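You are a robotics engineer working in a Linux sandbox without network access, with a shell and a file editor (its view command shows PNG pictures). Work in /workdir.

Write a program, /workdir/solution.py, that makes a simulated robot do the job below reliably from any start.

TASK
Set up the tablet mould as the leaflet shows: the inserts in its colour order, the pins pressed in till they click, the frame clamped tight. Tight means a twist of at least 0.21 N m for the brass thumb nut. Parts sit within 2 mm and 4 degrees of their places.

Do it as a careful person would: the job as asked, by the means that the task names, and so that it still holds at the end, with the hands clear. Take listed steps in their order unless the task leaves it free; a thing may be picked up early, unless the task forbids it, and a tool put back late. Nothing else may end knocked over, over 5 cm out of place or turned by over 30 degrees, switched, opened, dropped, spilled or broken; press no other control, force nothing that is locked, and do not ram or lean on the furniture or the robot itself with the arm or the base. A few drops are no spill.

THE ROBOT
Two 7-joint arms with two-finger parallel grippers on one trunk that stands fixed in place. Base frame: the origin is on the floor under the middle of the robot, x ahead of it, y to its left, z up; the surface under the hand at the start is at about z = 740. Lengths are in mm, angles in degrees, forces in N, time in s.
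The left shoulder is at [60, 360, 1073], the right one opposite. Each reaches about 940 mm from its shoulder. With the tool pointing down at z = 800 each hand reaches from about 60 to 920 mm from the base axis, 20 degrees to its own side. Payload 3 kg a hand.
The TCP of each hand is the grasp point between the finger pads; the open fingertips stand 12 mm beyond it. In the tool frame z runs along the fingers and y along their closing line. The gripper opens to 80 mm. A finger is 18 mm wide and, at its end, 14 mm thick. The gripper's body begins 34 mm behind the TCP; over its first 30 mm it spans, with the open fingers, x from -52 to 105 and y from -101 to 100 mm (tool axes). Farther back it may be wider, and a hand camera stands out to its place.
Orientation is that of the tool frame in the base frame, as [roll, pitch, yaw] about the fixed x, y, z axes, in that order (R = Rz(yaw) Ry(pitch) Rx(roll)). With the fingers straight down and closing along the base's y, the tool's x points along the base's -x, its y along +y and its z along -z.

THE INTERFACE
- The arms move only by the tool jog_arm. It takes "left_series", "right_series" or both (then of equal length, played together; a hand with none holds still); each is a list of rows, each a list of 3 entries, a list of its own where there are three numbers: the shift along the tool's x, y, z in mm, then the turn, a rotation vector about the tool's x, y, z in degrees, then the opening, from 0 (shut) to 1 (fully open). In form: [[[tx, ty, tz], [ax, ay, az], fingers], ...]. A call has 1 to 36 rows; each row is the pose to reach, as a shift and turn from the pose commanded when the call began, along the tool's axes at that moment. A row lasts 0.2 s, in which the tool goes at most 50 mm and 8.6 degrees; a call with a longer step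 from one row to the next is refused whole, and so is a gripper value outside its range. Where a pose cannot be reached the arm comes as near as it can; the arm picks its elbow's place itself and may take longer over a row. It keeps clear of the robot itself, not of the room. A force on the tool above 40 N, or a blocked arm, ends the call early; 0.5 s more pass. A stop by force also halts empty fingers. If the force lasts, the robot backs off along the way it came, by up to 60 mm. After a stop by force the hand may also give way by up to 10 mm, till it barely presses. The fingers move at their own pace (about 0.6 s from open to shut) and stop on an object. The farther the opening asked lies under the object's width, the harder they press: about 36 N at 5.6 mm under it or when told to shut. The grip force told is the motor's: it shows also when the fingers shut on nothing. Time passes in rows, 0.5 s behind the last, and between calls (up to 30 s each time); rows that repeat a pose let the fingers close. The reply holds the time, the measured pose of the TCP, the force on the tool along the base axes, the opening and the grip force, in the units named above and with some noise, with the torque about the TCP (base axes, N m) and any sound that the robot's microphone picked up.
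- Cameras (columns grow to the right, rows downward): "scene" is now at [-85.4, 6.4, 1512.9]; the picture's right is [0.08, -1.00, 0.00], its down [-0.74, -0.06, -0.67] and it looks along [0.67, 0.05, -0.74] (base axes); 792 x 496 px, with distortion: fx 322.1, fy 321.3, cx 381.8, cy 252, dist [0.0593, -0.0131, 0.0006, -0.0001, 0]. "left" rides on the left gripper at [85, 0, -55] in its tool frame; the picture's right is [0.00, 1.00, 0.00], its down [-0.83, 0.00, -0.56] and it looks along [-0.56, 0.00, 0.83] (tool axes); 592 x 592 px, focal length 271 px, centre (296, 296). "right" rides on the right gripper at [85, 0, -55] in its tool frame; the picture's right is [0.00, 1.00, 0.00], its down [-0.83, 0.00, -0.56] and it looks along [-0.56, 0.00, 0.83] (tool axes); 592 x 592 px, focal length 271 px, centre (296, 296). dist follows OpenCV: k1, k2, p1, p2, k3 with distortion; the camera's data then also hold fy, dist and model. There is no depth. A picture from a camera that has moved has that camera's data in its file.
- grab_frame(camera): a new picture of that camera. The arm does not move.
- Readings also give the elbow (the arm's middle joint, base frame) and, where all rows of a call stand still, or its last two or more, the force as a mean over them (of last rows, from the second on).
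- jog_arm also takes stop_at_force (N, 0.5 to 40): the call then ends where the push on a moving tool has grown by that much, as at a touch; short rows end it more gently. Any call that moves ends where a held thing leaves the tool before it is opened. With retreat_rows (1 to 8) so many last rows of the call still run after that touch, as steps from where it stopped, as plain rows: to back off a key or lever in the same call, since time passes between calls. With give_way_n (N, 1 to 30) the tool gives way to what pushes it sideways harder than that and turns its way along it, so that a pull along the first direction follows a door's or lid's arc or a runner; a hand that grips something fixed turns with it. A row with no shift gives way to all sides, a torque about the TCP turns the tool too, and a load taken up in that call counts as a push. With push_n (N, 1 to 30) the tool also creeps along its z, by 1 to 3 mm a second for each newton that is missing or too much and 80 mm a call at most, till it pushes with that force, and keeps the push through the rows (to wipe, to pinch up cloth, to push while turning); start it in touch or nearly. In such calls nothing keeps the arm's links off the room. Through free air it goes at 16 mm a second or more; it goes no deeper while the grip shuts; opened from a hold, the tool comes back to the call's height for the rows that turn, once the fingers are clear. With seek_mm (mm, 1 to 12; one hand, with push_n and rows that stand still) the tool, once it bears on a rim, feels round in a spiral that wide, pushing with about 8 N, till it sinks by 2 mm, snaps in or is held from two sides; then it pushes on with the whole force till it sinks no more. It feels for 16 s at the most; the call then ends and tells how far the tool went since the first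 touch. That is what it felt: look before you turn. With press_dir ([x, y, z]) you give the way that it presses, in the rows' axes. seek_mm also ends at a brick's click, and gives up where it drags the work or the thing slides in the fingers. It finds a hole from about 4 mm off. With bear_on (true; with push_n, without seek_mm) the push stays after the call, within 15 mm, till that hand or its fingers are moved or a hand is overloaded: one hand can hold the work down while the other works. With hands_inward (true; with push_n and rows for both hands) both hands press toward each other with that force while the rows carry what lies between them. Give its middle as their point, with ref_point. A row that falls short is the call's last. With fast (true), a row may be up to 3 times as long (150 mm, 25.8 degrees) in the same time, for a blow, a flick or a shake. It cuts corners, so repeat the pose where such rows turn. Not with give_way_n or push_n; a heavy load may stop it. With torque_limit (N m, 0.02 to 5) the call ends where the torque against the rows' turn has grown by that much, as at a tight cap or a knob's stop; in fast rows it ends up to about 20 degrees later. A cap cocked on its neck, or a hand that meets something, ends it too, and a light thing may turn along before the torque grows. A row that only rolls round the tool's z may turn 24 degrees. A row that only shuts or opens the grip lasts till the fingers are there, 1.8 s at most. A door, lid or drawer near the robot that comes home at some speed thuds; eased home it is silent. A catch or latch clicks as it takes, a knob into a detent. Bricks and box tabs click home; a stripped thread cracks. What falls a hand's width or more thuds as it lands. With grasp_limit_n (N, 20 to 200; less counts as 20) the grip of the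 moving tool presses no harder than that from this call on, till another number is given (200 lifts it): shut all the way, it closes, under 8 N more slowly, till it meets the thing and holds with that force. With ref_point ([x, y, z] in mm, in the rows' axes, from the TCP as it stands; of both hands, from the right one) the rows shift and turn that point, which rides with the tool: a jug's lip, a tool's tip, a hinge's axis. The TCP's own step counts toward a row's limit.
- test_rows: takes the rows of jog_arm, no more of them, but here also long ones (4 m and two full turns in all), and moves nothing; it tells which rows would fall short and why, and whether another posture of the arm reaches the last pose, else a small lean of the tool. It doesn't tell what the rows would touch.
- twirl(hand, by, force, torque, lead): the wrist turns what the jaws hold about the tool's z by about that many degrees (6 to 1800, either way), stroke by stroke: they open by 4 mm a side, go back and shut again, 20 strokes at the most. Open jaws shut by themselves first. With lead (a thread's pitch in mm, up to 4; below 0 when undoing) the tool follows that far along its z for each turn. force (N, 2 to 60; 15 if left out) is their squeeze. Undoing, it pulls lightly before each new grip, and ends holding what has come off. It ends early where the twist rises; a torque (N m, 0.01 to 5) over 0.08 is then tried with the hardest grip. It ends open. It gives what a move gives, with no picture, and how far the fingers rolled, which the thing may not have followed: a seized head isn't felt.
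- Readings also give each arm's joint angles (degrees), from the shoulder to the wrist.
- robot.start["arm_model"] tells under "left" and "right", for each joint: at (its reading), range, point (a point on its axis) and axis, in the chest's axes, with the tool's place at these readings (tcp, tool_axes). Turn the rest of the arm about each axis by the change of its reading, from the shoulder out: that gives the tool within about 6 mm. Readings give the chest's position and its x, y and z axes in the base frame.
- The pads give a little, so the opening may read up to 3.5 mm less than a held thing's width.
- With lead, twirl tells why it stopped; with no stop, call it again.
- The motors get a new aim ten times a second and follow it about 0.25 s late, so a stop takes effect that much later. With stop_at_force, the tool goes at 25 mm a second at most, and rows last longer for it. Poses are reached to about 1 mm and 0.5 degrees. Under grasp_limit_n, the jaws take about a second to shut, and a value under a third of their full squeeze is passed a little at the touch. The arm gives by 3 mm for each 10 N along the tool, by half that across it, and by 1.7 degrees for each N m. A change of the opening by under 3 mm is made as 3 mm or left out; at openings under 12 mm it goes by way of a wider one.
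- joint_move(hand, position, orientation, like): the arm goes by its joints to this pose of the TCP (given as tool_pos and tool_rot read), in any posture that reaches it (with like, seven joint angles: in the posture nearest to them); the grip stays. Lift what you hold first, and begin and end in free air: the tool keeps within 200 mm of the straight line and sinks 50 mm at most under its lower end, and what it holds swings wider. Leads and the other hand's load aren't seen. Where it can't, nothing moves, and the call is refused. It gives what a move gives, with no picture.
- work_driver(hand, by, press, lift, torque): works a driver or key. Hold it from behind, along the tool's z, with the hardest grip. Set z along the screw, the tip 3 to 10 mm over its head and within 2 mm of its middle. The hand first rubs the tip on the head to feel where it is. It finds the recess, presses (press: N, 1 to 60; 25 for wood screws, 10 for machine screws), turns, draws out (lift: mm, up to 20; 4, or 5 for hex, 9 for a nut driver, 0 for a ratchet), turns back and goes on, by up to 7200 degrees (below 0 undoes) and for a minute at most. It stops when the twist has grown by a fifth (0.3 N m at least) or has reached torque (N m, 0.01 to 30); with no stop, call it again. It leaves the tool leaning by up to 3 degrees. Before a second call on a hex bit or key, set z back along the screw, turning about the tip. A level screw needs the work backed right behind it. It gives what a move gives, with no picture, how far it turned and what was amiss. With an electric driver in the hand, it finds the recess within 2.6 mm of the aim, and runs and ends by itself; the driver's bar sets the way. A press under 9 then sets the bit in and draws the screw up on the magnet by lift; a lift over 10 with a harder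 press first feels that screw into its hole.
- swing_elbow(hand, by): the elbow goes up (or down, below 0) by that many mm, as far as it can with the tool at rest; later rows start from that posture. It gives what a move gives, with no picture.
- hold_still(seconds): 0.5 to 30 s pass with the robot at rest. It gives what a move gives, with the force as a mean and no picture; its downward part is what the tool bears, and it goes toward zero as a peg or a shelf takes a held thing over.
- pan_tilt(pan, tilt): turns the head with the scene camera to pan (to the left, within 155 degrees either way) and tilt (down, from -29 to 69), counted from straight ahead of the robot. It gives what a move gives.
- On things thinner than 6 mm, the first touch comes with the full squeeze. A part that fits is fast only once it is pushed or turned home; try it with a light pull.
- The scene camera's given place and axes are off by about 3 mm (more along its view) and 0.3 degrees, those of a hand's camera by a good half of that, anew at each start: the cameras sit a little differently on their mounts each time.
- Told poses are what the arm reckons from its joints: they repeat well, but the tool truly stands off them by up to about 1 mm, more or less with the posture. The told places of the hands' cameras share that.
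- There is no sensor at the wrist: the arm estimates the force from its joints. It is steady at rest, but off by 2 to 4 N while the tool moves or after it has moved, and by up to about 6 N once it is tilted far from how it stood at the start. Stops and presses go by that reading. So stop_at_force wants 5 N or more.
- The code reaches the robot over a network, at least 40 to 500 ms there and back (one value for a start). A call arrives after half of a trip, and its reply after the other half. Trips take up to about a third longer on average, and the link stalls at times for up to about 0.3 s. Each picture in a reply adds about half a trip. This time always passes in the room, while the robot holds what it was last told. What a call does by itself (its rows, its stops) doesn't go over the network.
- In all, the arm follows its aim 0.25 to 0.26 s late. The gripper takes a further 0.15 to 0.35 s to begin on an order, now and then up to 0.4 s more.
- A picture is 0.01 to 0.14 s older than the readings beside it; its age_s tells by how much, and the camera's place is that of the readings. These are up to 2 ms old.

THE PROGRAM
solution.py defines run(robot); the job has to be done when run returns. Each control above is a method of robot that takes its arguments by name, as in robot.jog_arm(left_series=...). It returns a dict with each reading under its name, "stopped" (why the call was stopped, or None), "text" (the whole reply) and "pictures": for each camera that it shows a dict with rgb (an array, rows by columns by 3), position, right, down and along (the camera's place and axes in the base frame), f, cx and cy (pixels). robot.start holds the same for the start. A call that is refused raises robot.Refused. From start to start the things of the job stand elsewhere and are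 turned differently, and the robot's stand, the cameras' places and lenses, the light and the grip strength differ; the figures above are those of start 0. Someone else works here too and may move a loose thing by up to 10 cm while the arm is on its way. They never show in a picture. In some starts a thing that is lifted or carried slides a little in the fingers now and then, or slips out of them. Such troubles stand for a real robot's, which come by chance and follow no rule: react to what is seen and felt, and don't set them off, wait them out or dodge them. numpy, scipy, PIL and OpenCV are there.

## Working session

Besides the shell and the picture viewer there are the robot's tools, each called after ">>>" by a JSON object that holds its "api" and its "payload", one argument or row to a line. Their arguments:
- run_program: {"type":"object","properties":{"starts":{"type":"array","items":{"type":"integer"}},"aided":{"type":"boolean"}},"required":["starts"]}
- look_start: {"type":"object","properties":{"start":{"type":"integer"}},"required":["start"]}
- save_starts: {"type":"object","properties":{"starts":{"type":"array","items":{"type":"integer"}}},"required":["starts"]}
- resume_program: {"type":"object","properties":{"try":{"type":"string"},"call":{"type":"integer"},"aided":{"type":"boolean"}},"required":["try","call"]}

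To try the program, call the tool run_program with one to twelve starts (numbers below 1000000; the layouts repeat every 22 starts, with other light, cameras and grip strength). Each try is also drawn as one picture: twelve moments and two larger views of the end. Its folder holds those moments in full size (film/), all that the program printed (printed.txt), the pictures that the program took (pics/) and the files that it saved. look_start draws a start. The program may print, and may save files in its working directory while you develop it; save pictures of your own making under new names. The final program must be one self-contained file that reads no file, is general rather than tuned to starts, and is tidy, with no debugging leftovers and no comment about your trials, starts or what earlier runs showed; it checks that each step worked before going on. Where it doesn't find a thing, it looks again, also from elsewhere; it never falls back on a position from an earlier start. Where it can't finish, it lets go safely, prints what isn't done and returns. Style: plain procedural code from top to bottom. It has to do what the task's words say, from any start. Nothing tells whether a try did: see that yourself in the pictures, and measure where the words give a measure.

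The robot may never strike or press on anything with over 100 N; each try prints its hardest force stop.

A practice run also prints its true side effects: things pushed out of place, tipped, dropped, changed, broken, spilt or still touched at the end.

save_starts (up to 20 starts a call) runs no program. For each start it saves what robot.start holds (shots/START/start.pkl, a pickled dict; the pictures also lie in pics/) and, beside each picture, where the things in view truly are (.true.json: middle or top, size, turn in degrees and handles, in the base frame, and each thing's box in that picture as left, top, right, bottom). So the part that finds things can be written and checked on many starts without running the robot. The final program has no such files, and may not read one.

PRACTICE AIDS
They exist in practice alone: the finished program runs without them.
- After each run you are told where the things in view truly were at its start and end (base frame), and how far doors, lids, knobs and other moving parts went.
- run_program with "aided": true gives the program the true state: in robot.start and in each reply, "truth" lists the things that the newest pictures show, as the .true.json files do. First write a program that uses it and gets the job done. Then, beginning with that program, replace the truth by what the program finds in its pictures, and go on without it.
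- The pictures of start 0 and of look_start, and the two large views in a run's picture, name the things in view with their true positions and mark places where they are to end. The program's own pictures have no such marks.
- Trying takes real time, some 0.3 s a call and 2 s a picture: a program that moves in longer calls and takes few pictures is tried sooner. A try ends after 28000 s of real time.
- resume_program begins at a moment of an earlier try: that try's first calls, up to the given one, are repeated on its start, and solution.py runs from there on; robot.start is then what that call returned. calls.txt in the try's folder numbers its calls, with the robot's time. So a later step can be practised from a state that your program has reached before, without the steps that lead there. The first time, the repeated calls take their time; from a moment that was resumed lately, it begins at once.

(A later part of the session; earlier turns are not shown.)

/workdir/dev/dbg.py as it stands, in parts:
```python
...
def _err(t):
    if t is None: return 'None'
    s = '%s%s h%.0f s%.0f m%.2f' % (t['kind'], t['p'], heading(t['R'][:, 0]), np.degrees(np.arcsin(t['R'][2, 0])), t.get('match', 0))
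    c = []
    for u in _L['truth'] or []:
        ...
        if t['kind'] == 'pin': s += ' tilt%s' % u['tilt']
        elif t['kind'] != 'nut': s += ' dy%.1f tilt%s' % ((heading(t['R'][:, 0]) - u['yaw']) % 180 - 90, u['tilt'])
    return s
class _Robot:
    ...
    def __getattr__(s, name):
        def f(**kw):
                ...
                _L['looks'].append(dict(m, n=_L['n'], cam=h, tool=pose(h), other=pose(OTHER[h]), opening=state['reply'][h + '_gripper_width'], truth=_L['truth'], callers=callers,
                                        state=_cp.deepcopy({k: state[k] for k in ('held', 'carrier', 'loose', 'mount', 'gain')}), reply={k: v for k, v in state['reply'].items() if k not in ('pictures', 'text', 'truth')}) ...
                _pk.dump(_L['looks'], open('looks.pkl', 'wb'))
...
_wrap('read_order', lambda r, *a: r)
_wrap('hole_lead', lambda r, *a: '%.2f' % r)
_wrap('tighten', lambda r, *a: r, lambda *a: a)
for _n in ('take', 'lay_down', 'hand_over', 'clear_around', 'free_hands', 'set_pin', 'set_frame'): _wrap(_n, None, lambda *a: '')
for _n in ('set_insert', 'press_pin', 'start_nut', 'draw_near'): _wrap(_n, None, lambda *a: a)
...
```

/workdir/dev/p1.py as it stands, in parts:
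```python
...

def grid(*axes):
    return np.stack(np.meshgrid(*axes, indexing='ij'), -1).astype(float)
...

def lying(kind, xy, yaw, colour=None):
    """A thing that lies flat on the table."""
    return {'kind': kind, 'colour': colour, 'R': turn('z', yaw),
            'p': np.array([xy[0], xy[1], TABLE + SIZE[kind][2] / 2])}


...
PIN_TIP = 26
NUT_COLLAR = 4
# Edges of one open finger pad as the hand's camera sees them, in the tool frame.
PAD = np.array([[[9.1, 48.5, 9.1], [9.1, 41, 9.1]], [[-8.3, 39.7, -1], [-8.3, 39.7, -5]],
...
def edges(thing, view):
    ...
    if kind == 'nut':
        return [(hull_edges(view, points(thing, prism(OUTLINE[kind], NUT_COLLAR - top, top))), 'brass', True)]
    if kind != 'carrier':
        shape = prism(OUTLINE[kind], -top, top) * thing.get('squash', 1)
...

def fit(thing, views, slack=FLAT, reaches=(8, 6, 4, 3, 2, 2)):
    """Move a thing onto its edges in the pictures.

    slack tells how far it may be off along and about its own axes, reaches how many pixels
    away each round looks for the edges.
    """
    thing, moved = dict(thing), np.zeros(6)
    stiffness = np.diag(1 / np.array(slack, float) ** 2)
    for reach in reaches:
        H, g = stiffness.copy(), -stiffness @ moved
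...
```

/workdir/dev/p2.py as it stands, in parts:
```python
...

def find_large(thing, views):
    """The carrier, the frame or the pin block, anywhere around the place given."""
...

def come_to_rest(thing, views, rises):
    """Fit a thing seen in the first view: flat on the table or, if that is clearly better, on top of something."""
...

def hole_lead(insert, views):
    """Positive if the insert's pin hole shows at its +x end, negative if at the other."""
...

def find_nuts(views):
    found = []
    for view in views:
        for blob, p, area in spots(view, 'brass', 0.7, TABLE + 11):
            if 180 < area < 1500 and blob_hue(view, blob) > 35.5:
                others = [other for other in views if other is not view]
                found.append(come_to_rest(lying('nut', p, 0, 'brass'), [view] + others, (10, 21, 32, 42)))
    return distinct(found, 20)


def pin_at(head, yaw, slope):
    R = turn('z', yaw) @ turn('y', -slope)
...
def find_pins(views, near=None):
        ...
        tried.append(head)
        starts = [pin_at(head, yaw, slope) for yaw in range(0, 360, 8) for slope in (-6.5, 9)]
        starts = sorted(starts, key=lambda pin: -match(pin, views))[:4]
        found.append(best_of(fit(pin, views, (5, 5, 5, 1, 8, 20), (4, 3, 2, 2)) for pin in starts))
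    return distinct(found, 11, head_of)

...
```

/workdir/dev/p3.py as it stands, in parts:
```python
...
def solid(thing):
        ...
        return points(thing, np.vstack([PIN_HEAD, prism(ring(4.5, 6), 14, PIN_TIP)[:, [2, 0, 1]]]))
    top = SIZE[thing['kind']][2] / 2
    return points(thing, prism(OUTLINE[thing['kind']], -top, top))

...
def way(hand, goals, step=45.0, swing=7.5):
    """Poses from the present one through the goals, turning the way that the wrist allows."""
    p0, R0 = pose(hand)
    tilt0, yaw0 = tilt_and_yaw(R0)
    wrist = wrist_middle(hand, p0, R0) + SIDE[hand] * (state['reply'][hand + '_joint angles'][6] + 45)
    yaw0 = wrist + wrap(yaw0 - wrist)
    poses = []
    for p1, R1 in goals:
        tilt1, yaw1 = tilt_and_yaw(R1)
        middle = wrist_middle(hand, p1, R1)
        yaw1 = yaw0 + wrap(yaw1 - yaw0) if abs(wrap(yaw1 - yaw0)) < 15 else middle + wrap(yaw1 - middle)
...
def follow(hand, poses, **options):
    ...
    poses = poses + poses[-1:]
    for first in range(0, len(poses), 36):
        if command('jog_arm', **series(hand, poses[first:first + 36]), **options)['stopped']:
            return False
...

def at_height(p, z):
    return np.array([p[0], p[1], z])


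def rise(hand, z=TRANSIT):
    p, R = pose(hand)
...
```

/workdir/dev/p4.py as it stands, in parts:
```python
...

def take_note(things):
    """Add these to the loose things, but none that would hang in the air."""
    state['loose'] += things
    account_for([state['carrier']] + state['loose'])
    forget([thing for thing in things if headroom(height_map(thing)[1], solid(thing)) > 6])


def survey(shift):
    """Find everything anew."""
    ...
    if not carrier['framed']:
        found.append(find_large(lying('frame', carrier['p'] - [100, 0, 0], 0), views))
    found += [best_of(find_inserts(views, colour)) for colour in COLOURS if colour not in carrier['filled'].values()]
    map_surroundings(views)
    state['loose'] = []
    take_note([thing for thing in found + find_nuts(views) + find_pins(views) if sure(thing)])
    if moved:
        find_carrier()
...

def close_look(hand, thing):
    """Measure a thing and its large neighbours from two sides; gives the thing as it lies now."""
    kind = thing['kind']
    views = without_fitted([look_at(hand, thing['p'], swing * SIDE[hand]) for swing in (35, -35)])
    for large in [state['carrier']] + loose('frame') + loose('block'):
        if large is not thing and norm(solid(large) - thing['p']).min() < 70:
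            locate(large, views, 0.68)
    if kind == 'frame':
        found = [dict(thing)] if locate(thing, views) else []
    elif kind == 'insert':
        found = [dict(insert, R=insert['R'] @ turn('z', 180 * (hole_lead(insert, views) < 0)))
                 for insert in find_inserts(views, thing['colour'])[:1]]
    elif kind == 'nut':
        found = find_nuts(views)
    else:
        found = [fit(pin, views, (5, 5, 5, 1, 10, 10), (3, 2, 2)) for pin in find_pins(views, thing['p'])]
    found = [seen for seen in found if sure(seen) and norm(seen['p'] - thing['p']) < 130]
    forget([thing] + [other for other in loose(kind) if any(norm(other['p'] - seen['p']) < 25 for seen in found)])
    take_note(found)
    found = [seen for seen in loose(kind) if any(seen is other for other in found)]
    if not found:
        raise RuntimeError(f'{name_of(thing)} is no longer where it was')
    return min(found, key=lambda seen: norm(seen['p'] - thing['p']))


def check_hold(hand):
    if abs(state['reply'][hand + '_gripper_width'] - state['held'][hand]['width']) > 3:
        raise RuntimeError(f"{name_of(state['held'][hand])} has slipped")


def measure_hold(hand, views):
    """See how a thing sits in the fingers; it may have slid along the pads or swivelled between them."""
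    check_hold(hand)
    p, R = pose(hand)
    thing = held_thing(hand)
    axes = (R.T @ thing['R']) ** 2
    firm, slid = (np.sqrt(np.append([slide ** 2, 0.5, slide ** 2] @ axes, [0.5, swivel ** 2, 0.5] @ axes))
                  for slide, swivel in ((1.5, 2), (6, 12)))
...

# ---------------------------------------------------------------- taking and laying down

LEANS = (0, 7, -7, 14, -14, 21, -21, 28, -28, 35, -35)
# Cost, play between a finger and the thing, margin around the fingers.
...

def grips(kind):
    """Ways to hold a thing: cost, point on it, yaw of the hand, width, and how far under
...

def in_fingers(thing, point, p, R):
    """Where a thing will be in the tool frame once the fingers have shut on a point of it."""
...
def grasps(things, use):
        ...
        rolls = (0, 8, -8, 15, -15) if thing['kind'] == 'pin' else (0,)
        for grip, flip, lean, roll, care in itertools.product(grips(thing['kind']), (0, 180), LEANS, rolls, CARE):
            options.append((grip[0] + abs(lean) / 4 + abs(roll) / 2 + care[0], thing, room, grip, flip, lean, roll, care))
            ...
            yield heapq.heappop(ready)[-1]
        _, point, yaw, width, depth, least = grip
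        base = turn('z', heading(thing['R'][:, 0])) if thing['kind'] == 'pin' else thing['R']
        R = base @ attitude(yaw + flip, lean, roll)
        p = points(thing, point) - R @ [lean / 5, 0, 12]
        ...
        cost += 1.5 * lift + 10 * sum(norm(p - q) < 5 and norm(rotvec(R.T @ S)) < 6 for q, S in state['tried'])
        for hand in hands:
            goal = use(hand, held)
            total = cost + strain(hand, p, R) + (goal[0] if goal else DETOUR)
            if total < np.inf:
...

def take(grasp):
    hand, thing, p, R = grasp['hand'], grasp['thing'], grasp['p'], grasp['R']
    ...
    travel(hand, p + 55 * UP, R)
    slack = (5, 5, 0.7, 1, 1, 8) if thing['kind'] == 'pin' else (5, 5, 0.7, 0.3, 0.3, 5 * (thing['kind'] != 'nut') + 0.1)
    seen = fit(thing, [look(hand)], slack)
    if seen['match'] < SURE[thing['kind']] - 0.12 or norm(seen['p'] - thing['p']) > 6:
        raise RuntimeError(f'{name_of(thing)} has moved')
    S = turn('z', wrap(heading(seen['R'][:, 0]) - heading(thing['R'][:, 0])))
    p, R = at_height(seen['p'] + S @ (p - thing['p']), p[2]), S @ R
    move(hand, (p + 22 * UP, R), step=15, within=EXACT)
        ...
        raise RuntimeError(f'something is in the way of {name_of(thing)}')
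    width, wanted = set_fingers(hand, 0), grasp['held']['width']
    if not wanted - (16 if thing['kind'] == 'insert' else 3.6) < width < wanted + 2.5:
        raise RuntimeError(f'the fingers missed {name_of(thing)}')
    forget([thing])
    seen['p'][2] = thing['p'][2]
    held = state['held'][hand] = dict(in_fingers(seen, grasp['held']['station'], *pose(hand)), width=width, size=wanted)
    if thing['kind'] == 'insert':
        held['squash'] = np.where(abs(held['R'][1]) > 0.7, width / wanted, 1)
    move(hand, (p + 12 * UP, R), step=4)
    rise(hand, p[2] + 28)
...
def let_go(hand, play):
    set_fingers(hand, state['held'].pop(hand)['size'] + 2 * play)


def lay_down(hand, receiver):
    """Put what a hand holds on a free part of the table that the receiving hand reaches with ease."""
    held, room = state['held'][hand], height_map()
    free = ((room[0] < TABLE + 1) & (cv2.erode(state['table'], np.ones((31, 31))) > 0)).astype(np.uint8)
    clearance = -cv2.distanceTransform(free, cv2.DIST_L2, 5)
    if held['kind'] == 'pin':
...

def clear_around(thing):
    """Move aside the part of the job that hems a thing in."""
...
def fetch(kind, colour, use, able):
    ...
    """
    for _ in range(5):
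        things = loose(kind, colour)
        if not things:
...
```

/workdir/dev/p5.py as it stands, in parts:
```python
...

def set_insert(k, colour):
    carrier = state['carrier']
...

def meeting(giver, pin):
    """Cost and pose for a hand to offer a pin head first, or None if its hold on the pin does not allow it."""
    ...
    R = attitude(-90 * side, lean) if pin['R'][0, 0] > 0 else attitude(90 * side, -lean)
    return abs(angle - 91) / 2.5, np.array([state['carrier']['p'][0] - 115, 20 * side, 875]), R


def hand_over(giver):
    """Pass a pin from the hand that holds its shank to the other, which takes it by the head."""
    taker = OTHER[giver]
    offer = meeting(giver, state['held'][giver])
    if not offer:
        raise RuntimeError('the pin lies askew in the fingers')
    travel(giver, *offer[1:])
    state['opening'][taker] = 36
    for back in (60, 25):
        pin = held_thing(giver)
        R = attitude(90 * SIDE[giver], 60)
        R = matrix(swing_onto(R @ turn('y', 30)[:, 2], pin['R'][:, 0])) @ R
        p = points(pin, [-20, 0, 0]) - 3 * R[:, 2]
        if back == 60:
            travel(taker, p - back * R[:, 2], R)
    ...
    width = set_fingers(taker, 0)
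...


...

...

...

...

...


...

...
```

View /workdir/a.png

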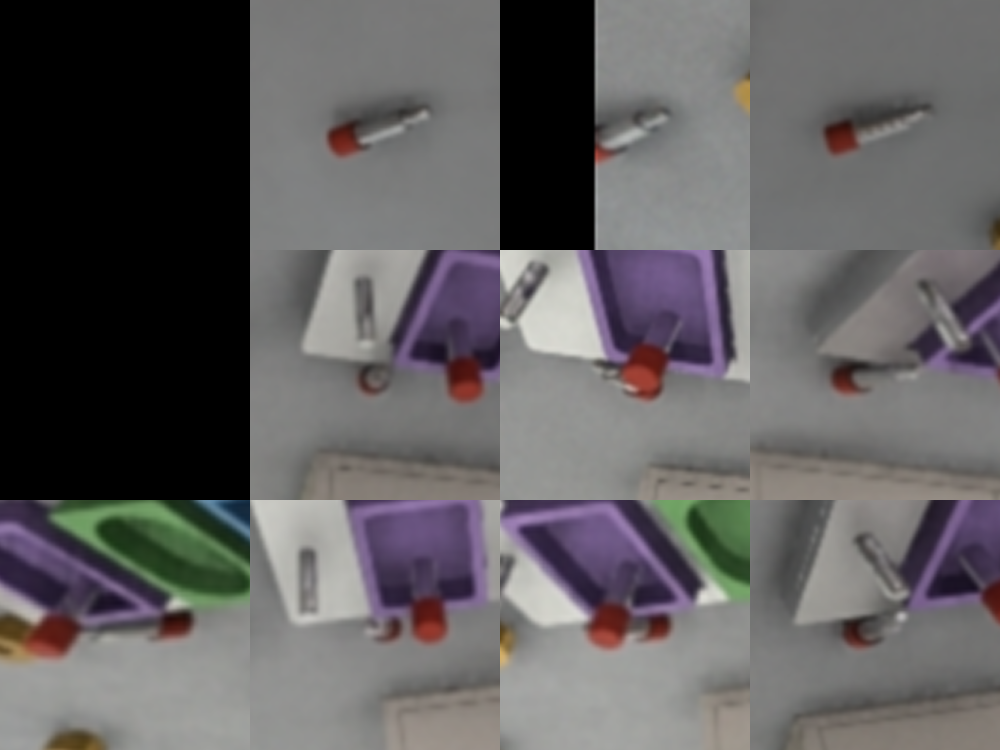

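```bash
cd /workdir; cat > /tmp/e2.py <<'EOF'
exec(open('/tmp/sub.py').read())
sub('p1.py',
("NUT_COLLAR = 4\n", "NUT = np.vstack([prism(OUTLINE['nut'], -4, 8), level(ring(8, 12), -8)])\n"),
("""        return [(hull_edges(view, points(thing, prism(OUTLINE[kind], NUT_COLLAR - top, top))), 'brass', True)]
""", """        facing = np.sign((view['C'] - thing['p']) @ thing['R'][:, 2])
        hole = points(thing, level(ring(4.1, 12), facing * top))
        return [(hull_edges(view, points(thing, NUT)), 'brass', True), (hull_edges(view, hole), 'dark', True)]
"""),
("""def fit(thing, views, slack=FLAT, reaches=(8, 6, 4, 3, 2, 2)):
    \"\"\"Move a thing onto its edges in the pictures.

    slack tells how far it may be off along and about its own axes, reaches how many pixels
    away each round looks for the edges.
    \"\"\"
    thing, moved = dict(thing), np.zeros(6)
    stiffness = np.diag(1 / np.array(slack, float) ** 2)
""", """def fit(thing, views, slack=FLAT, reaches=(8, 6, 4, 3, 2, 2), axes=None):
    \"\"\"Move a thing onto its edges in the pictures.

    slack tells how far it may be off along and about the axes given, or else the upright axes
    that head as it does; reaches how many pixels away each round looks for the edges.
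    \"\"\"
    thing, moved = dict(thing), np.zeros(6)
    axes = turn('z', heading(thing['R'][:, 0])) if axes is None else axes
    strictness = np.kron(np.eye(2), thing['R'].T @ axes) / slack
    stiffness = strictness @ strictness.T
"""),
("""def lying(kind, xy, yaw, colour=None):
    \"\"\"A thing that lies flat on the table.\"\"\"
    return {'kind': kind, 'colour': colour, 'R': turn('z', yaw),
            'p': np.array([xy[0], xy[1], TABLE + SIZE[kind][2] / 2])}
""", """def lying(kind, xy, yaw, colour=None, rest=np.eye(3)):
    \"\"\"A thing that lies on the table, upright unless it is turned by rest.\"\"\"
    return {'kind': kind, 'colour': colour, 'R': turn('z', yaw) @ rest,
            'p': np.array([xy[0], xy[1], TABLE + abs(rest[2]) @ SIZE[kind] / 2])}
"""),
)
between('p2.py', 'def come_to_rest(', 'def hole_lead(', '''def find_frame(near, views):
    """The frame, flat on the table or, if that is clearly better, on top of something."""
    flat = find_large(lying('frame', near, 0), views)
    if flat['match'] > 0.72:
        return flat
    starts = [find_large(dict(flat, p=at_height(near, TABLE + z)), views) for z in (20, 37, 60)]
    raised = best_of(fit(start, views, (8, 8, 15, 10, 10, 8), (8, 8, 6, 6, 4, 3, 2, 2)) for start in starts)
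    return raised if raised['match'] > flat['match'] + 0.1 else flat


# How a part may have come to lie, and the headings to try.
RESTS = {'insert': [(turn(axis, angle), range(0, 180, 30)) for axis, angle in (('x', 0), ('x', 90), ('y', 90))],
         'nut': [(turn('x', 0), [0]), (turn('x', 180), [0]), (turn('y', 90), range(0, 360, 30))]}


def come_to_rest(kind, colour, pixel, views):
    """Fit a part seen at a pixel of the first view: on the table or, if that is clearly better, on top of something."""
    found = []
    for rise in (0, 11, 22, 33, 44):
        for rest, yaws in RESTS[kind][:2 if rise and kind == 'nut' else 1 if rise else 3]:
            p = on_plane(views[0], pixel, lying(kind, (0, 0), 0, colour, rest)['p'][2] + rise)
            starts = [dict(lying(kind, p, yaw, colour, rest), p=p) for yaw in yaws]
            start = best_of(fit(start, views[:1], reaches=(10, 6, 4, 2)) for start in starts)
            if not rise:
                found.append((0.04 * (abs(rest[2, 2]) < 0.5), fit(start, views, reaches=(4, 3, 2))))
            tilt = 12 if kind == 'insert' else 3
            free = fit(start, views, (8, 8, 8, tilt, tilt, tilt), (8, 6, 6, 4, 3, 2))
            if abs(free['R'][2]).max() < 0.998 or solid(free)[:, 2].min() > TABLE + 6:
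                found.append((0.1, free))
        if max(thing['match'] - doubt for doubt, thing in found) > 0.8:
            break
    return max(found, key=lambda pair: pair[1]['match'] - pair[0])[1]


def find_inserts(views, colour):
    found = []
    for view in views:
        for blob, p, area in spots(view, colour, 0.5, TABLE + 12):
            if 900 < area < 9000 and not any(is_at(insert, view, blob) for insert in found):
                found.append(come_to_rest('insert', colour, blob.mean(0), view_first(view, views)))
    return distinct(found, 40)


def cavity_lead(insert, views):
    """Positive if the insert's cavity shows on its +z face, negative if that is its plain back."""
    face = grid(np.arange(-31, 32, 2), np.arange(-20, 21, 2)).reshape(-1, 2)
    face = face[norm(abs(face) - [HOLE, 0]) > 7]
    lead = 0.0
    for view in views:
        eye = view['C'] - insert['p']
        facing = eye @ insert['R'][:, 2] / norm(eye)
        uv = project(view, points(insert, level(face, 9 * np.sign(facing))))
        light = sample(channel(view, 'light'), uv)[sample(view['free'], uv) > 0.9]
        if abs(facing) > 0.25 and len(light) > len(face) / 2:
            dim, usual, bright = np.percentile(light, (5, 50, 90))
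            lead += facing * (min((bright - dim) / max(usual, 1), 0.8) - 0.4)
    return lead


def right_way(insert, views):
    """The insert with its axes as its cavity and its pin hole show them."""
    insert = dict(insert, R=insert['R'] @ turn('x', 180 * (cavity_lead(insert, views) < 0)))
    return dict(insert, R=insert['R'] @ turn('z', 180 * (hole_lead(insert, views) < 0)))


''')
between('p2.py', 'def find_nuts(', 'def pin_at(', '''def find_nuts(views):
    found = []
    for view in views:
        for blob, p, area in spots(view, 'brass', 0.7, TABLE + 11):
            if 150 < area < 1500 and blob_hue(view, blob) > 35.5 and not any(is_at(nut, view, blob) for nut in found):
                found.append(come_to_rest('nut', 'brass', blob.mean(0), view_first(view, views)))
    return distinct(found, 20)


''')
sub('p2.py',
("""def find_large(thing, views):""", """def is_at(thing, view, blob):
    \"\"\"Whether a well fitted thing explains a patch.\"\"\"
    return thing['match'] > 0.8 and norm(on_plane(view, blob.mean(0), thing['p'][2]) - thing['p']) < 12


def view_first(view, views):
    return [view] + [other for other in views if other is not view]


def find_large(thing, views):"""),
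("""        starts = [pin_at(head, yaw, slope) for yaw in range(0, 360, 8) for slope in (-6.5, 9)]
        starts = sorted(starts, key=lambda pin: -match(pin, views))[:4]
        found.append(best_of(fit(pin, views, (5, 5, 5, 1, 8, 20), (4, 3, 2, 2)) for pin in starts))
""", """        for slopes in ((-6.5, 9), (25, 45, -25, -45)):
            starts = [pin_at(head, yaw, slope) for yaw in range(0, 360, 8) for slope in slopes]
            starts = [pin for pin in starts if points(pin, [PIN_TIP, 0, 0])[2] > TABLE - 5]
            starts = sorted(starts, key=lambda pin: -match(pin, views))[:4]
            pin = best_of(fit(pin, views, (5, 5, 5, 1, 8, 20), (4, 3, 2, 2)) for pin in starts)
            found += [pin] if pin else []
            if pin and not 0.35 < pin['match'] < 0.75:
                break
"""),
)
sub('p3.py',
("""    p0, R0 = pose(hand)
    return {hand + '_series': [[(np.round(p - p0) @ R0).tolist(), (np.round(2 * rotvec(R @ R0.T)) / 2 @ R0).tolist(),
                                state['opening'][hand] / 80] for p, R in poses]}
""", """    p0, R0 = pose(hand)
    rows, last = [], np.zeros(3)
    for p, R in poses:
        short = rotvec(R @ R0.T)
        last = min(short, short * (1 - 360 / max(norm(short), 1e-6)), key=lambda turned: norm(turned - last))
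        rows.append([(np.round(p - p0) @ R0).tolist(), (np.round(2 * last) / 2 @ R0).tolist(), state['opening'][hand] / 80])
    return {hand + '_series': rows}
"""),
("""    for first in range(0, len(poses), 36):
        if command('jog_arm', **series(hand, poses[first:first + 36]), **options)['stopped']:""",
"""    for first in range(0, len(poses), 23):
        if command('jog_arm', **series(hand, poses[first:first + 23]), **options)['stopped']:"""),
("""    top = SIZE[thing['kind']][2] / 2
    return points(thing, prism(""", """    if thing['kind'] == 'nut':
        return points(thing, NUT)
    top = SIZE[thing['kind']][2] / 2
    return points(thing, prism("""),
("""def at_height(p, z):
    return np.array([p[0], p[1], z])


""", ""),
)
sub('p1.py', ("def grid(*axes):", "def at_height(p, z):\n    return np.array([p[0], p[1], z])\n\n\ndef grid(*axes):"))
sub('p4.py',
("""def take_note(things):
    \"\"\"Add these to the loose things, but none that would hang in the air.\"\"\"
    state['loose'] += things
    account_for([state['carrier']] + state['loose'])
    forget([thing for thing in things if headroom(height_map(thing)[1], solid(thing)) > 6])
""", """def take_note(things):
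    \"\"\"Add these to the loose things, but none that is in doubt or would hang in the air. Gives the rest.\"\"\"
    state['loose'] += [thing for thing in things if sure(thing)]
    account_for([state['carrier']] + state['loose'])
    doubtful = [thing for thing in things if not sure(thing) or headroom(height_map(thing)[1], solid(thing)) > 9]
    forget(doubtful)
    return doubtful
"""),
("""        found.append(find_large(lying('frame', carrier['p'] - [100, 0, 0], 0), views))
    found += [best_of(find_inserts(views, colour)) for colour in COLOURS if colour not in carrier['filled'].values()]
""", """        found.append(find_frame(carrier['p'] - [100, 0, 0], views))
    for colour in set(COLOURS) - set(carrier['filled'].values()):
        found += find_inserts(views, colour)[:1]
"""),
("""    take_note([thing for thing in found + find_nuts(views) + find_pins(views) if sure(thing)])
""", """    state['leads'] = take_note(found + find_nuts(views) + find_pins(views))
"""),
)
between('p4.py', 'def close_look(', 'def check_hold(', '''def close_look(hand, thing):
    """Measure a thing and its large neighbours from two sides; gives the thing as it lies now, or None."""
    kind = thing['kind']
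    park(OTHER[hand])
    views = without_fitted([look_at(hand, thing['p'], swing * SIDE[hand]) for swing in (35, -35)])
    for large in [state['carrier']] + loose('frame') + loose('block'):
        if large is not thing and norm(solid(large) - thing['p']).min() < 70:
            locate(large, views, 0.68)
    if kind == 'frame':
        found = [dict(thing) if locate(thing, views, 0.72) else find_frame(thing['p'], views)]
    elif kind == 'insert':
        found = [right_way(insert, views) for insert in find_inserts(views, thing['colour'])[:1]]
    elif kind == 'nut':
        found = find_nuts(views)
    else:
        found = [fit(pin, views, (5, 5, 5, 1, 10, 10), (3, 2, 2)) for pin in find_pins(views, thing['p'])]
    found = [seen for seen in found if sure(seen) and norm(seen['p'] - thing['p']) < 130]
    forget([thing] + [other for other in loose(kind) if any(norm(other['p'] - seen['p']) < 25 for seen in found)])
    take_note(found)
    found = [seen for seen in loose(kind) if any(seen is other for other in found)]
    return min(found, key=lambda seen: norm(seen['p'] - thing['p']), default=None)


def follow_leads(kind, colour):
    """Look closely at doubtful sightings until one of them is the thing wanted."""
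    leads = [lead for lead in state['leads'] if (lead['kind'], lead['colour']) == (kind, colour)]
    for lead in sorted(leads, key=lambda lead: -lead['match'])[:3]:
        if close_look(nearest_hand(lead['p']), lead):
            return
    raise RuntimeError(f"{name_of({'kind': kind, 'colour': colour})} is not to be seen")


''')
between('p4.py', "    axes = (R.T @ thing['R']) ** 2\n", "\n\n# ---------------------------------------------------------------- taking", '''    seen = fit(thing, views, (1.5, 0.7, 1.5, 0.7, 2, 0.7), (5, 4, 3, 2, 2), R)
    widest = 70 if seen['match'] < 0.8 and thing['kind'] in ('pin', 'nut') else 14
    starts = []
    for x, z, swivel in itertools.product((-6, 0, 6), (-4, 2, 8), range(-widest, widest + 1, 14)):
        S = matrix(swivel * R[:, 1])
        starts.append(dict(thing, p=p + S @ (thing['p'] - p) + R @ [x, 0, z], R=S @ thing['R']))
    moved = best_of(fit(start, views, (6, 0.7, 6, 0.7, 12, 0.7), axes=R) for start in starts)
    hold(hand, moved if moved['match'] > seen['match'] + 0.08 else seen)
''')
between('p4.py', 'def grips(', 'def in_fingers(', '''def upward_axes(thing):
    """A thing's axes, so renamed that z points up."""
    if thing['kind'] == 'pin':
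        return turn('z', heading(thing['R'][:, 0]))
    turns = [turn('x', angle) for angle in (0, 90, 180, 270)] + [turn('y', angle) for angle in (90, 270)]
    return max((thing['R'] @ S for S in turns), key=lambda axes: axes[2, 2])


def upright(thing):
    return thing['kind'] == 'pin' or thing['R'][2, 2] > 0.7


def grips(thing):
    """Ways to hold a thing: cost, point on it, yaw of the hand, width, and how far under
    that point the fingers reach at best and at least."""
    kind = thing['kind']
    if kind == 'pin':
        stations = ((0, 7, 9), (1, 11, 9), (2, 4, 9), (5, 15, 9), (2, -3, 9), (3, -19, 15), (9, 19, 9))
        return [(6, (0, 0, 0), 90, 52, 5, 3)] + [(cost + abs(skew) / 3, (x, 0, 0), skew, width, 5, 2)
                                                  for cost, x, width in stations for skew in (0, 12, -12, 24, -24)]
    if kind == 'frame':
        return [(abs(x) / 4 + abs(y) / 4, (x, y, 5), 0, 22, 8.5, 6) for x in (0, 9, -9, 18, -18) for y in (0, 68, -68)]
    axes = np.round(thing['R'].T @ upward_axes(thing))
    length, width, height = SIZE[kind] @ abs(axes)
    top = axes[:, 2] * height / 2
    if height > 20:
        return [(0, top, 90, length, 20, 17) if axes[2, 1] else (0, top, 0, width, 20, 17)]
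    if kind == 'insert':
        return [(0, top, 0, width, 10, 7), (4, top, 90, length, 10, 7)]
    return [(0, top, yaw, width, *((12, 8) if upright(thing) else (13, 10))) for yaw in range(0, 180, 15)]


''')
sub('p4.py',
("itertools.product(grips(thing['kind']),", "itertools.product(grips(thing),"),
("""        base = turn('z', heading(thing['R'][:, 0])) if thing['kind'] == 'pin' else thing['R']
""", """        base = upward_axes(thing)
"""),
("""        for hand in hands:
            goal = use(hand, held)
""", """        if not upright(thing) and thing['R'][2, 2] > -0.7:
            cost += 60 * max(0, held['R'][2, 2] + 0.45)
        for hand in hands:
            goal = use(hand, held) if upright(thing) else None
"""),
("""    slack = (5, 5, 0.7, 1, 1, 8) if thing['kind'] == 'pin' else (5, 5, 0.7, 0.3, 0.3, 5 * (thing['kind'] != 'nut') + 0.1)
    seen = fit(thing, [look(hand)], slack)
""", """    seen = fit(thing, [look(hand)], (5, 5, 0.7, 1, 1, 8) if thing['kind'] == 'pin' else (5, 5, 0.7, 0.3, 0.3, 5))
"""),
("""    S = turn('z', wrap(heading(seen['R'][:, 0]) - heading(thing['R'][:, 0])))
""", """    S = turn('z', rotvec(seen['R'] @ thing['R'].T)[2])
"""),
)
between('p4.py', 'def lay_down(', 'def clear_around(', '''def laying_lean(held):
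    """The lean of the hand at which what it holds comes down best on a bare table."""
    bare = np.full(MAP_SIZE, TABLE, np.float32)
    ways = []
    for lean in range(-55, 40, 2):
        R = attitude(0, lean)
        axes = R @ held['R']
        tilt = np.degrees(np.arcsin(abs(axes[2, 0])) if held['kind'] == 'pin' else np.arccos(min(abs(axes[2, 2]), 1)))
        p = np.array([600, 0, TABLE - (solid(held) @ R.T)[:, 2].min()])
        drop = max(0, 1 - finger_room([bare], p, R, held['width'], held['size'], 0), 7 - headroom(bare, p + HAND_BODY @ R.T))
        ways.append((tilt / 2 + drop + 30 * (tilt > 45) + 10 * (axes[2, 2] < 0 and held['kind'] != 'pin'), lean))
    return min(ways)[1]


def lay_down(hand, receiver):
    """Put what a hand holds on a free part of the table that the receiving hand reaches with ease."""
    held, room = state['held'][hand], height_map()
    free = ((room[0] < TABLE + 1) & (cv2.erode(state['table'], np.ones((31, 31))) > 0)).astype(np.uint8)
    clearance = -cv2.distanceTransform(free, cv2.DIST_L2, 5)
    lean, places = laying_lean(held), []
    for xy, yaw in itertools.product(grid(np.arange(440, 820, 30), np.arange(-400, 520, 30)).reshape(-1, 2), range(0, 360, 30)):
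        if headroom(clearance, np.append(xy, 0)[None]) < 30:
            continue
        R = attitude(yaw, lean)
        thing = dict(held, R=R @ held['R'], p=np.append(xy, 0))
        thing['p'][2] = TABLE - solid(thing)[:, 2].min()
        gap = headroom(clearance, solid(thing) * [1, 1, 0])
        p = thing['p'] - R @ held['p']
        drop = max(0.5, 1 - finger_room(room, p, R, held['width'], held['size'] + 10, 2),
                   7 - headroom(room[1], p + HAND_BODY @ R.T))
        if gap > 15 and drop < 35:
            cost = (strain(hand, p, R) + drop + max(0, 55 - gap) / 3 + norm(p - pose(hand)[0]) / 150
                    + max(0, 70 - spare_reach(receiver, thing['p'], DOWN)) / 4)
            places.append((cost, thing, p + drop * UP, R))
    park(OTHER[hand])
    for cost, thing, p, R in sorted(places, key=lambda place: place[0])[:20]:
        if cost < np.inf and in_reach(hand, (at_height(p, TRANSIT), R), (p, R)):
            travel(hand, p + 25 * UP, R)
            lower(hand, p, R, 7)
            let_go(hand, 5)
            move(hand, (p - 30 * R[:, 2] + 10 * UP, R), step=15)
            rise(hand)
            state['loose'].append(dict(thing, squash=1))
            return
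    raise RuntimeError(f'there is no place to lay {name_of(held)} down')


def pass_on(giver, station, size, taker_pose):
    """The other hand takes over what a hand offers, at a point where it has this size."""
    taker = OTHER[giver]
    state['opening'][taker] = min(size + 21, 80)
    p, R = taker_pose(held_thing(giver))
    travel(taker, p - 60 * R[:, 2], R)
    measure_hold(giver, [look(giver), hide_fingers(look(taker), giver)])
    thing = held_thing(giver)
    p, S = taker_pose(thing)
    if norm(rotvec(R.T @ S)) > 20:
        raise RuntimeError(f'{name_of(thing)} has turned in the fingers')
    move(taker, (p - 25 * S[:, 2], S), step=20, within=1.5)
    if not follow(taker, way(taker, [(p, S)], 5), stop_at_force=8) and norm(pose(taker)[0] - p) > 3:
        raise RuntimeError(f'the hands meet before {name_of(thing)} is reached')
    grip(taker, thing, station, size)
    let_go(giver, 10)
    p, R = pose(giver)
    move(giver, (p - 65 * R[:, 2], R), step=15)
    return taker


def meeting_place(giver, z):
    return np.array([state['carrier']['p'][0] - 115, 20 * SIDE[giver], z])


def turn_over(giver):
    """Pass a part that is upside down to the other hand, which faces the first and holds it crosswise."""
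    held, taker = state['held'][giver], OTHER[giver]
    crosswise = held['R'].T @ np.cross(held['R'][:, 2], [0, 1, 0])
    size = SIZE[held['kind']][int(abs(crosswise[1]) > 0.7)]
    station = np.array([0, 0, SIZE[held['kind']][2] / 2])

    def taker_pose(thing, flip):
        z, y = -thing['R'][:, 2], flip * thing['R'] @ crosswise / norm(crosswise)
        return points(thing, station) - 2 * z, np.column_stack([np.cross(y, z), y, z])

    ways = []
    for spin, flip in itertools.product(range(0, 360, 15), (1, -1)):
        thing = dict(held, p=meeting_place(giver, 910), R=turn('x', 90 * SIDE[giver]) @ turn('z', spin))
        poses = {giver: hand_for(thing, held), taker: taker_pose(thing, flip)}
        cost = sum(strain(hand, *poses[hand]) - poses[hand][1][2, 0] for hand in SIDE)
        ways.append((cost, spin, flip, poses))
    park(taker)
    for cost, _, flip, poses in sorted(ways)[:12]:
        if cost < np.inf and all(body_clear(height_map(), *poses[hand]) for hand in SIDE):
            p, R = poses[taker]
            if in_reach(giver, poses[giver]) and in_reach(taker, (p - 60 * R[:, 2], R)):
                travel(giver, *poses[giver])
                pass_on(giver, station, size, lambda thing: taker_pose(thing, flip))
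                park(giver)
                return taker
    raise RuntimeError(f'{name_of(held)} cannot be turned over')


''')
sub('p4.py',
("""    width, wanted = set_fingers(hand, 0), grasp['held']['width']
    if not wanted - (16 if thing['kind'] == 'insert' else 3.6) < width < wanted + 2.5:
        raise RuntimeError(f'the fingers missed {name_of(thing)}')
    forget([thing])
    seen['p'][2] = thing['p'][2]
    held = state['held'][hand] = dict(in_fingers(seen, grasp['held']['station'], *pose(hand)), width=width, size=wanted)
    if thing['kind'] == 'insert':
        held['squash'] = np.where(abs(held['R'][1]) > 0.7, width / wanted, 1)
""", """    grip(hand, dict(seen, p=at_height(seen['p'], thing['p'][2])), grasp['held']['station'], grasp['held']['width'])
    forget([thing])
"""),
("""def take(grasp):""", """def grip(hand, thing, station, size):
    \"\"\"Shut the fingers on a point of a thing where it has this size. Inserts are soft.\"\"\"
    width, soft = set_fingers(hand, 0), thing['kind'] == 'insert'
    if not size - (16 if soft else 3.6) < width < size + 2.5:
        raise RuntimeError(f'the fingers missed {name_of(thing)}')
    held = state['held'][hand] = dict(in_fingers(thing, station, *pose(hand)), width=width, size=size)
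    if soft:
        held['squash'] = np.where(abs(held['R'][1]) > 0.7, width / size, 1)


def take(grasp):"""),
("""        for grip, flip, lean, roll, care in itertools.product(grips(thing), (0, 180), LEANS, rolls, CARE):
            options.append((grip[0] + abs(lean) / 4 + abs(roll) / 2 + care[0], thing, room, grip, flip, lean, roll, care))
    for n, (cost, thing, room, grip, flip, lean, roll, care) in""", """        for style, flip, lean, roll, care in itertools.product(grips(thing), (0, 180), LEANS, rolls, CARE):
            options.append((style[0] + abs(lean) / 4 + abs(roll) / 2 + care[0], thing, room, style, flip, lean, roll, care))
    for n, (cost, thing, room, style, flip, lean, roll, care) in"""),
("_, point, yaw, width, depth, least = grip\n", "_, point, yaw, width, depth, least = style\n"),
)
between('p4.py', "    for _ in range(5):\n        things = loose(kind, colour)", None, '''    for _ in range(6):
        for hand in SIDE:
            unwind(hand)
        if not loose(kind, colour):
            follow_leads(kind, colour)
        things = loose(kind, colour)
        first = next(grasps(things, use), {'thing': things[0], 'hand': nearest_hand(things[0]['p'])})
        thing = close_look(first['hand'], first['thing'])
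        if not thing:
            raise RuntimeError(f"{name_of(first['thing'])} is no longer where it was")
        grasp = choose([thing], use)
        if not grasp:
            clear_around(thing)
            continue
        hand = grasp['hand']
        take(grasp)
        if grasp['goal']:
            return hand
        if kind != 'pin' and thing['R'][2, 2] < -0.7:
            hand = turn_over(hand)
        lay_down(hand, hand if hand in able else OTHER[hand])
    raise RuntimeError(f'no useful grip on {name_of(thing)} was found')
''')
between('p5.py', 'def set_insert(', 'def meeting(', '''def press_insert(k, colour, hand, R, opening):
    """Press an insert into its pocket and look at it; tells whether it sits right."""
    carrier = state['carrier']
    for force in (18, 28):
        gap, _ = press_on(hand, points(insert_seat(carrier, k, colour), [0, 0, 9]), R, opening, force)
        if gap < 1:
            break
    seen, views = inspect(hand, insert_seat(carrier, k, colour), (3, 3, 1, 3, 3, 4))
    locate(carrier, [masked(view, [seen]) for view in views])
    seat = insert_seat(carrier, k, colour)
    if (gap > 2 or not sure(seen) or norm((seen['p'] - seat['p'])[:2]) > 4.5
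            or norm(rotvec(right_way(seen, views)['R'].T @ seat['R'])) > 4):
        return False
    forget(loose('insert', colour))
    carrier['filled'][k] = colour
    return True


def set_insert(k, colour):
    carrier, room = state['carrier'], height_map()

    def seats():
        return [insert_seat(carrier, k, colour)]

    if any(norm(insert['p'] - seats()[0]['p']) < 10 for insert in loose('insert', colour)):
        if press_insert(k, colour, *presser(seats()[0]['p']), 40):
            return
    hand = fetch('insert', colour, lambda hand, held: seat_pose(hand, held, seats(), room), able_hands(seats()[0]['p']))
    p, R = line_up(hand, seats, 50)
    move(hand, (p + 11 * UP, R), step=15, within=EXACT)
    z, _ = push_down(hand, 9, 10)
    if z > p[2] + 3.2:
        z, _ = push_down(hand, 14, seek_mm=3)
    if z > p[2] + 4:
        raise RuntimeError(f'the {colour} insert does not go into its pocket')
    size = state['held'][hand]['size']
    let_go(hand, 1 if size < 60 else 3)
    if not press_insert(k, colour, hand, R, size - 12):
        raise RuntimeError(f'the {colour} insert does not sit right')


''')
sub('p5.py', ("np.array([state['carrier']['p'][0] - 115, 20 * side, 875]), R", "meeting_place(giver, 875), R"),
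("(6, 1, 1, 1, 2, 2))", "(1, 1, 6, 2, 2, 1))"))
between('p5.py', 'def hand_over(', 'def press_pin(', '''def hand_over(giver):
    """Pass a pin from the hand that holds its shank to the other, which takes it by the head."""
    def taker_pose(pin):
        R = attitude(90 * SIDE[giver], 60)
        R = matrix(swing_onto(R @ turn('y', 30)[:, 2], pin['R'][:, 0])) @ R
        return points(pin, [-20, 0, 0]) - 3 * R[:, 2], R

    offer = meeting(giver, state['held'][giver])
    if not offer:
        raise RuntimeError('the pin lies askew in the fingers')
    travel(giver, *offer[1:])
    taker = pass_on(giver, (-20, 0, 0), 15, taker_pose)
    p, R = pose(giver)
    sideways = min((R @ turn('z', roll) for roll in (60, -60)), key=lambda S: strain(giver, p, S))
    move(giver, (p, sideways))
    measure_hold(taker, [look(taker), hide_fingers(look(giver), taker)])
    park(giver)
    return taker


def set_pin():
    carrier = state['carrier']
    free = [k for k in range(4) if k not in carrier['pinned']]
    givers = [OTHER[hand] for k in free for hand in able_hands(pin_seat(carrier, k)['p'] + 20 * UP)]
    hand = hand_over(fetch('pin', 'red', lambda hand, held: meeting(hand, held) if hand in givers else None, givers))
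    k = min(free, key=lambda k: -SIDE[hand] * pin_seat(carrier, k)['p'][1])
    # The hand's camera cannot tell well how far away the tip is, so further tries go along its line of sight.
    for farther in (0, 3.5, -3.5, 7, -7):
        p, R = line_up(hand, lambda: spun(pin_seat(carrier, k), 'x', 10), 55)
        p = p + farther * np.cross(UP, R[:, 1])
        move(hand, (p + 30 * UP, R), step=15, within=EXACT)
        z, heard = push_down(hand, 25, seek_mm=4)
        if z < p[2] + 6 or 'snap' in heard:
            break
        rise(hand, p[2] + 55)
    else:
        raise RuntimeError('the pin does not find its hole')
    let_go(hand, 8)
    carrier['pinned'].append(k)
    rise(hand, p[2] + 45)
    if 'snap' in heard:
        state['clicked'].add(k)


''')
sub('p5.py',
("""    hand = fetch('frame', None, use, able_hands(carrier['p']))
""", """    if any(norm(frame['p'] - seats()[0]['p']) < 10 for frame in loose('frame')) and check_frame(nearest_hand(carrier['p'])):
        return
    hand = fetch('frame', None, use, able_hands(carrier['p']))
"""),
("""    seen, views = inspect(hand, dict(carrier, framed=True), (3, 3, 3, 2, 2, 3))
    if not sure(seen) or abs(seen['p'][2] - carrier['p'][2]) > 4:
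        raise RuntimeError('the frame does not sit right')
    carrier['framed'] = True
    locate(carrier, views)
""", """    if not check_frame(hand):
        raise RuntimeError('the frame does not sit right')
"""),
("""def set_frame():
    carrier = state['carrier']
    room = height_map()
""", """def check_frame(hand):
    \"\"\"Tells whether the frame lies on the inserts with the studs through its holes.\"\"\"
    carrier = state['carrier']
    park(OTHER[hand])
    seen, views = inspect(hand, dict(carrier, framed=True), (3, 3, 3, 2, 2, 3))
    if not sure(seen) or abs(seen['p'][2] - carrier['p'][2]) > 4 or norm(seen['R'][:2, 2]) > 0.03:
        return False
    forget(loose('frame'))
    carrier['framed'] = True
    locate(carrier, views)
    return True


def set_frame():
    carrier, room = state['carrier'], height_map()
"""),
("""    state['held'].pop(hand)
    carrier['nuts'].append(k)
    twirl(hand, RUN_DOWN)
    rise(hand, p[2] + 45)
""", """    state['held'].pop(hand)
    twirl(hand, RUN_DOWN)
    rise(hand, p[2] + 45)
    seen, _ = inspect(hand, nut_seat(carrier, k, 3), (2, 2, 5, 1, 1, 1))
    if seen['match'] < 0.4 or seen['p'][2] > nut_seat(carrier, k, 5)['p'][2]:
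        raise RuntimeError('the nut does not take the thread')
    carrier['nuts'].append(k)
"""),
("RUN_DOWN = 1750", "RUN_DOWN = 1800"),
("loose=[], tried=[],", "loose=[], leads=[], tried=[],"),
)
sub('dbg.py', ("_wrap('hole_lead'", "_wrap('cavity_lead', lambda r, *a: '%.2f' % r)\n_wrap('hole_lead'"),
("'clear_around', 'free_hands'", "'turn_over', 'follow_leads', 'clear_around', 'free_hands'"),
("    s = '%s%s h%.0f s%.0f m%.2f' % (t['kind'], t['p'], heading(t['R'][:, 0]), np.degrees(np.arcsin(t['R'][2, 0])), t.get('match', 0))\n",
 "    s = '%s%s h%.0f s%.0f m%.2f' % (t['kind'], t['p'], heading(t['R'][:, 0]), np.degrees(np.arcsin(np.clip(t['R'][2, 0], -1, 1))), t.get('match', 0))\n    if t['kind'] != 'pin' and t['R'][2, 2] < 0.99: s += ' T%.0f' % np.degrees(np.arccos(max(t['R'][2, 2], -1)))\n"),
("elif t['kind'] != 'nut': s +=", "else: s +="),
("('held', 'carrier', 'loose', 'mount', 'gain')", "('held', 'carrier', 'loose', 'mount', 'gain', 'clutter') if k in state"),
)
EOF
python3 /tmp/e2.py && dev/build.sh; sed -i "s/state.setdefault('tried',\[\])/state.setdefault('tried',[]); state.setdefault('clutter',[])/" dev/rep.py
cat > /tmp/v.py <<'EOF'
exec(open('/workdir/dev/rep.py').read())
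for run in sorted(os.listdir('/workdir/runs')):
    if run<'016' or not os.path.exists(f'/workdir/runs/{run}/looks.pkl'): continue
    L=looks(run); ms=[m for m in L.values() if 'close_look' in m['callers'] and ('start_nut' in m['callers'] or ('set_insert' in m['callers'] and run>'018'))]
    for a,b in zip(ms[::2],ms[1::2]):
        vs=without_fitted([view(a),view(b)]); t0=time.time(); out=[]
        if 'start_nut' in a['callers']: found=find_nuts(vs)
        else: found=[right_way(t,vs) for c in COLOURS if c not in state['carrier']['filled'].values() for t in find_inserts(vs,c)[:1] if norm((t['p']-a['tool'][0])[:2])<70]
        for t in found:
            u=truth(vs[0],t) or truth(vs[1],t)
            if norm((t['p']-a['tool'][0])[:2])<130: out.append('%s m%.2f T%.0f/%s e%.1f'%(t['kind'][0],t['match'],np.degrees(np.arccos(np.clip(t['R'][2,2],-1,1))),u and u['tilt'],norm(t['p']-u['p']) if u else -1)+(' c%.2f'%cavity_lead(t,vs) if t['kind']=='insert' else ''))
        print(run,a['n'],out,'%.1fs'%(time.time()-t0))
EOF
python3 /tmp/v.py
```

```text
016_start0 371 ['n m0.88 T0/0 e0.1'] 0.1s
016_start0 389 ['n m0.86 T0/0 e0.7'] 0.4s
016_start17 327 ['n m0.88 T0/0 e0.6'] 0.2s
016_start17 345 ['n m0.90 T0/0 e0.9'] 0.2s
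016_start17 363 ['n m0.89 T0/0 e0.2'] 0.2s
016_start17 382 ['n m0.88 T0/0 e0.8'] 0.2s
016_start17 401 ['n m0.88 T0/0 e0.3'] 0.2s
016_start19 375 ['n m0.90 T0/0 e0.9', 'n m0.89 T0/0 e0.3'] 0.2s
016_start19 393 ['n m0.84 T0/0 e0.9'] 0.3s
018_start0 15 ['i m0.96 T0/0 e0.4 c0.60'] 0.5s
018_start0 44 ['i m0.94 T0/0 e0.6 c0.60'] 0.4s
018_start0 73 ['i m0.95 T0/0 e0.6 c0.73'] 0.3s
018_start0 100 ['i m0.93 T0/0 e0.7 c0.57'] 0.1s
018_start0 327 ['n m0.89 T0/0 e0.3'] 0.1s
018_start0 346 ['n m0.86 T0/0 e0.2'] 0.4s
018_start0 369 ['n m0.88 T0/0 e0.4'] 0.1s
018_start0 394 ['n m0.89 T180/180 e0.3'] 0.1s
018_start0 415 ['n m0.90 T180/180 e0.4'] 0.1s
018_start1 15 ['i m0.94 T0/0 e0.4 c0.60'] 0.6s
018_start1 41 ['i m0.93 T0/0 e0.4 c0.64'] 0.8s
018_start1 74 ['i m0.93 T0/0 e0.4 c0.65'] 0.5s
018_start1 104 ['i m0.93 T0/0 e0.4 c0.66'] 0.5s
018_start1 134 ['i m0.91 T0/0 e0.3 c0.74'] 0.3s
018_start1 163 ['i m0.92 T0/0 e0.8 c0.59'] 0.1s
018_start13 15 ['i m0.95 T0/0 e0.7 c0.56'] 0.8s
018_start13 48 ['i m0.95 T0/0 e0.5 c0.59'] 0.8s
018_start13 61 ['i m0.95 T0/0 e0.3 c0.59'] 0.8s
018_start13 103 ['i m0.83 T5/5 e1.4 c0.62'] 0.8s
018_start13 123 ['i m0.87 T6/5 e0.8 c0.60'] 0.8s
018_start13 142 ['i m0.95 T0/0 e0.6 c0.57'] 0.9s
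018_start13 159 ['i m0.94 T0/0 e0.5 c0.58'] 0.9s
018_start13 177 ['i m0.96 T0/0 e0.6 c0.56'] 0.8s
018_start13 196 ['i m0.95 T0/0 e0.1 c0.58'] 0.8s
018_start19 15 ['i m0.97 T0/0 e0.8 c0.65'] 0.6s
018_start19 43 ['i m0.93 T0/0 e0.9 c0.67'] 0.3s
018_start19 70 ['i m0.94 T180/180 e1.6 c0.51'] 0.5s
018_start19 92 ['i m0.93 T180/180 e0.6 c0.50'] 0.4s
018_start19 122 ['i m0.93 T0/0 e0.3 c0.74'] 0.3s
018_start19 152 ['i m0.92 T0/0 e0.6 c0.61'] 0.1s
019_start0 24 ['i m0.97 T0/0 e0.3 c0.62'] 0.5s
019_start0 58 ['i m0.95 T0/0 e0.5 c0.60'] 0.3s
019_start0 91 ['i m0.95 T0/0 e0.7 c0.73'] 0.3s
019_start0 127 ['i m0.94 T0/0 e0.6 c0.57'] 0.1s
019_start13 22 ['i m0.94 T0/0 e1.0 c0.59'] 0.8s
019_start13 58 ['i m0.94 T0/0 e0.9 c0.63'] 0.4s
019_start13 93 ['i m0.96 T0/0 e0.4 c0.74'] 0.3s
019_start13 127 ['i m0.92 T0/0 e0.5 c0.62'] 0.1s
019_start13 169 ['i m0.89 T2/0 e2.1 c0.54'] 0.2s
019_start13 184 ['i m0.86 T2/0 e3.7 c0.56'] 0.2s
019_start13 199 ['i m0.84 T1/0 e1.5 c0.49'] 0.2s
019_start13 214 ['i m0.85 T1/0 e1.7 c0.51'] 0.2s
019_start13 231 ['i m0.87 T1/0 e2.6 c0.53'] 0.2s
019_start17 25 ['i m0.99 T0/0 e0.5 c0.66'] 0.6s
019_start17 57 ['i m0.96 T0/0 e0.9 c0.70'] 0.5s
019_start17 89 ['i m0.99 T0/0 e1.0 c0.74'] 0.3s
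019_start17 123 ['i m0.97 T0/0 e1.1 c0.61'] 0.1s
019_start17 439 ['n m0.87 T0/0 e0.6'] 0.2s
019_start17 461 ['n m0.89 T0/0 e1.0'] 0.2s
019_start17 490 ['n m0.89 T180/180 e0.9'] 0.1s
019_start17 517 ['n m0.87 T0/0 e1.0'] 0.1s
019_start17 565 ['n m0.60 T1/177 e5.4'] 0.4s
019_start17 602 ['n m0.88 T180/180 e1.1'] 0.1s
019_start17 638 ['n m0.88 T180/None e-1.0'] 0.1s
019_start17 672 ['n m0.87 T180/180 e1.1'] 0.1s
019_start3 24 ['i m0.98 T0/0 e0.5 c0.63'] 1.0s
019_start3 56 ['i m0.96 T0/0 e0.8 c0.65'] 0.6s
019_start3 89 ['i m0.95 T0/0 e0.3 c0.74'] 0.5s
019_start3 122 ['i m0.95 T0/0 e0.6 c0.72'] 0.3s
019_start3 154 ['i m0.95 T0/0 e0.4 c0.73'] 0.3s
019_start3 196 ['i m0.95 T0/0 e0.3 c0.57'] 0.1s
019_start3 457 ['n m0.87 T0/0 e1.7', 'n m0.84 T0/0 e1.0'] 0.2s
019_start3 478 ['n m0.87 T0/0 e0.4'] 0.2s
019_start3 503 ['n m0.88 T0/0 e1.1'] 0.1s
```

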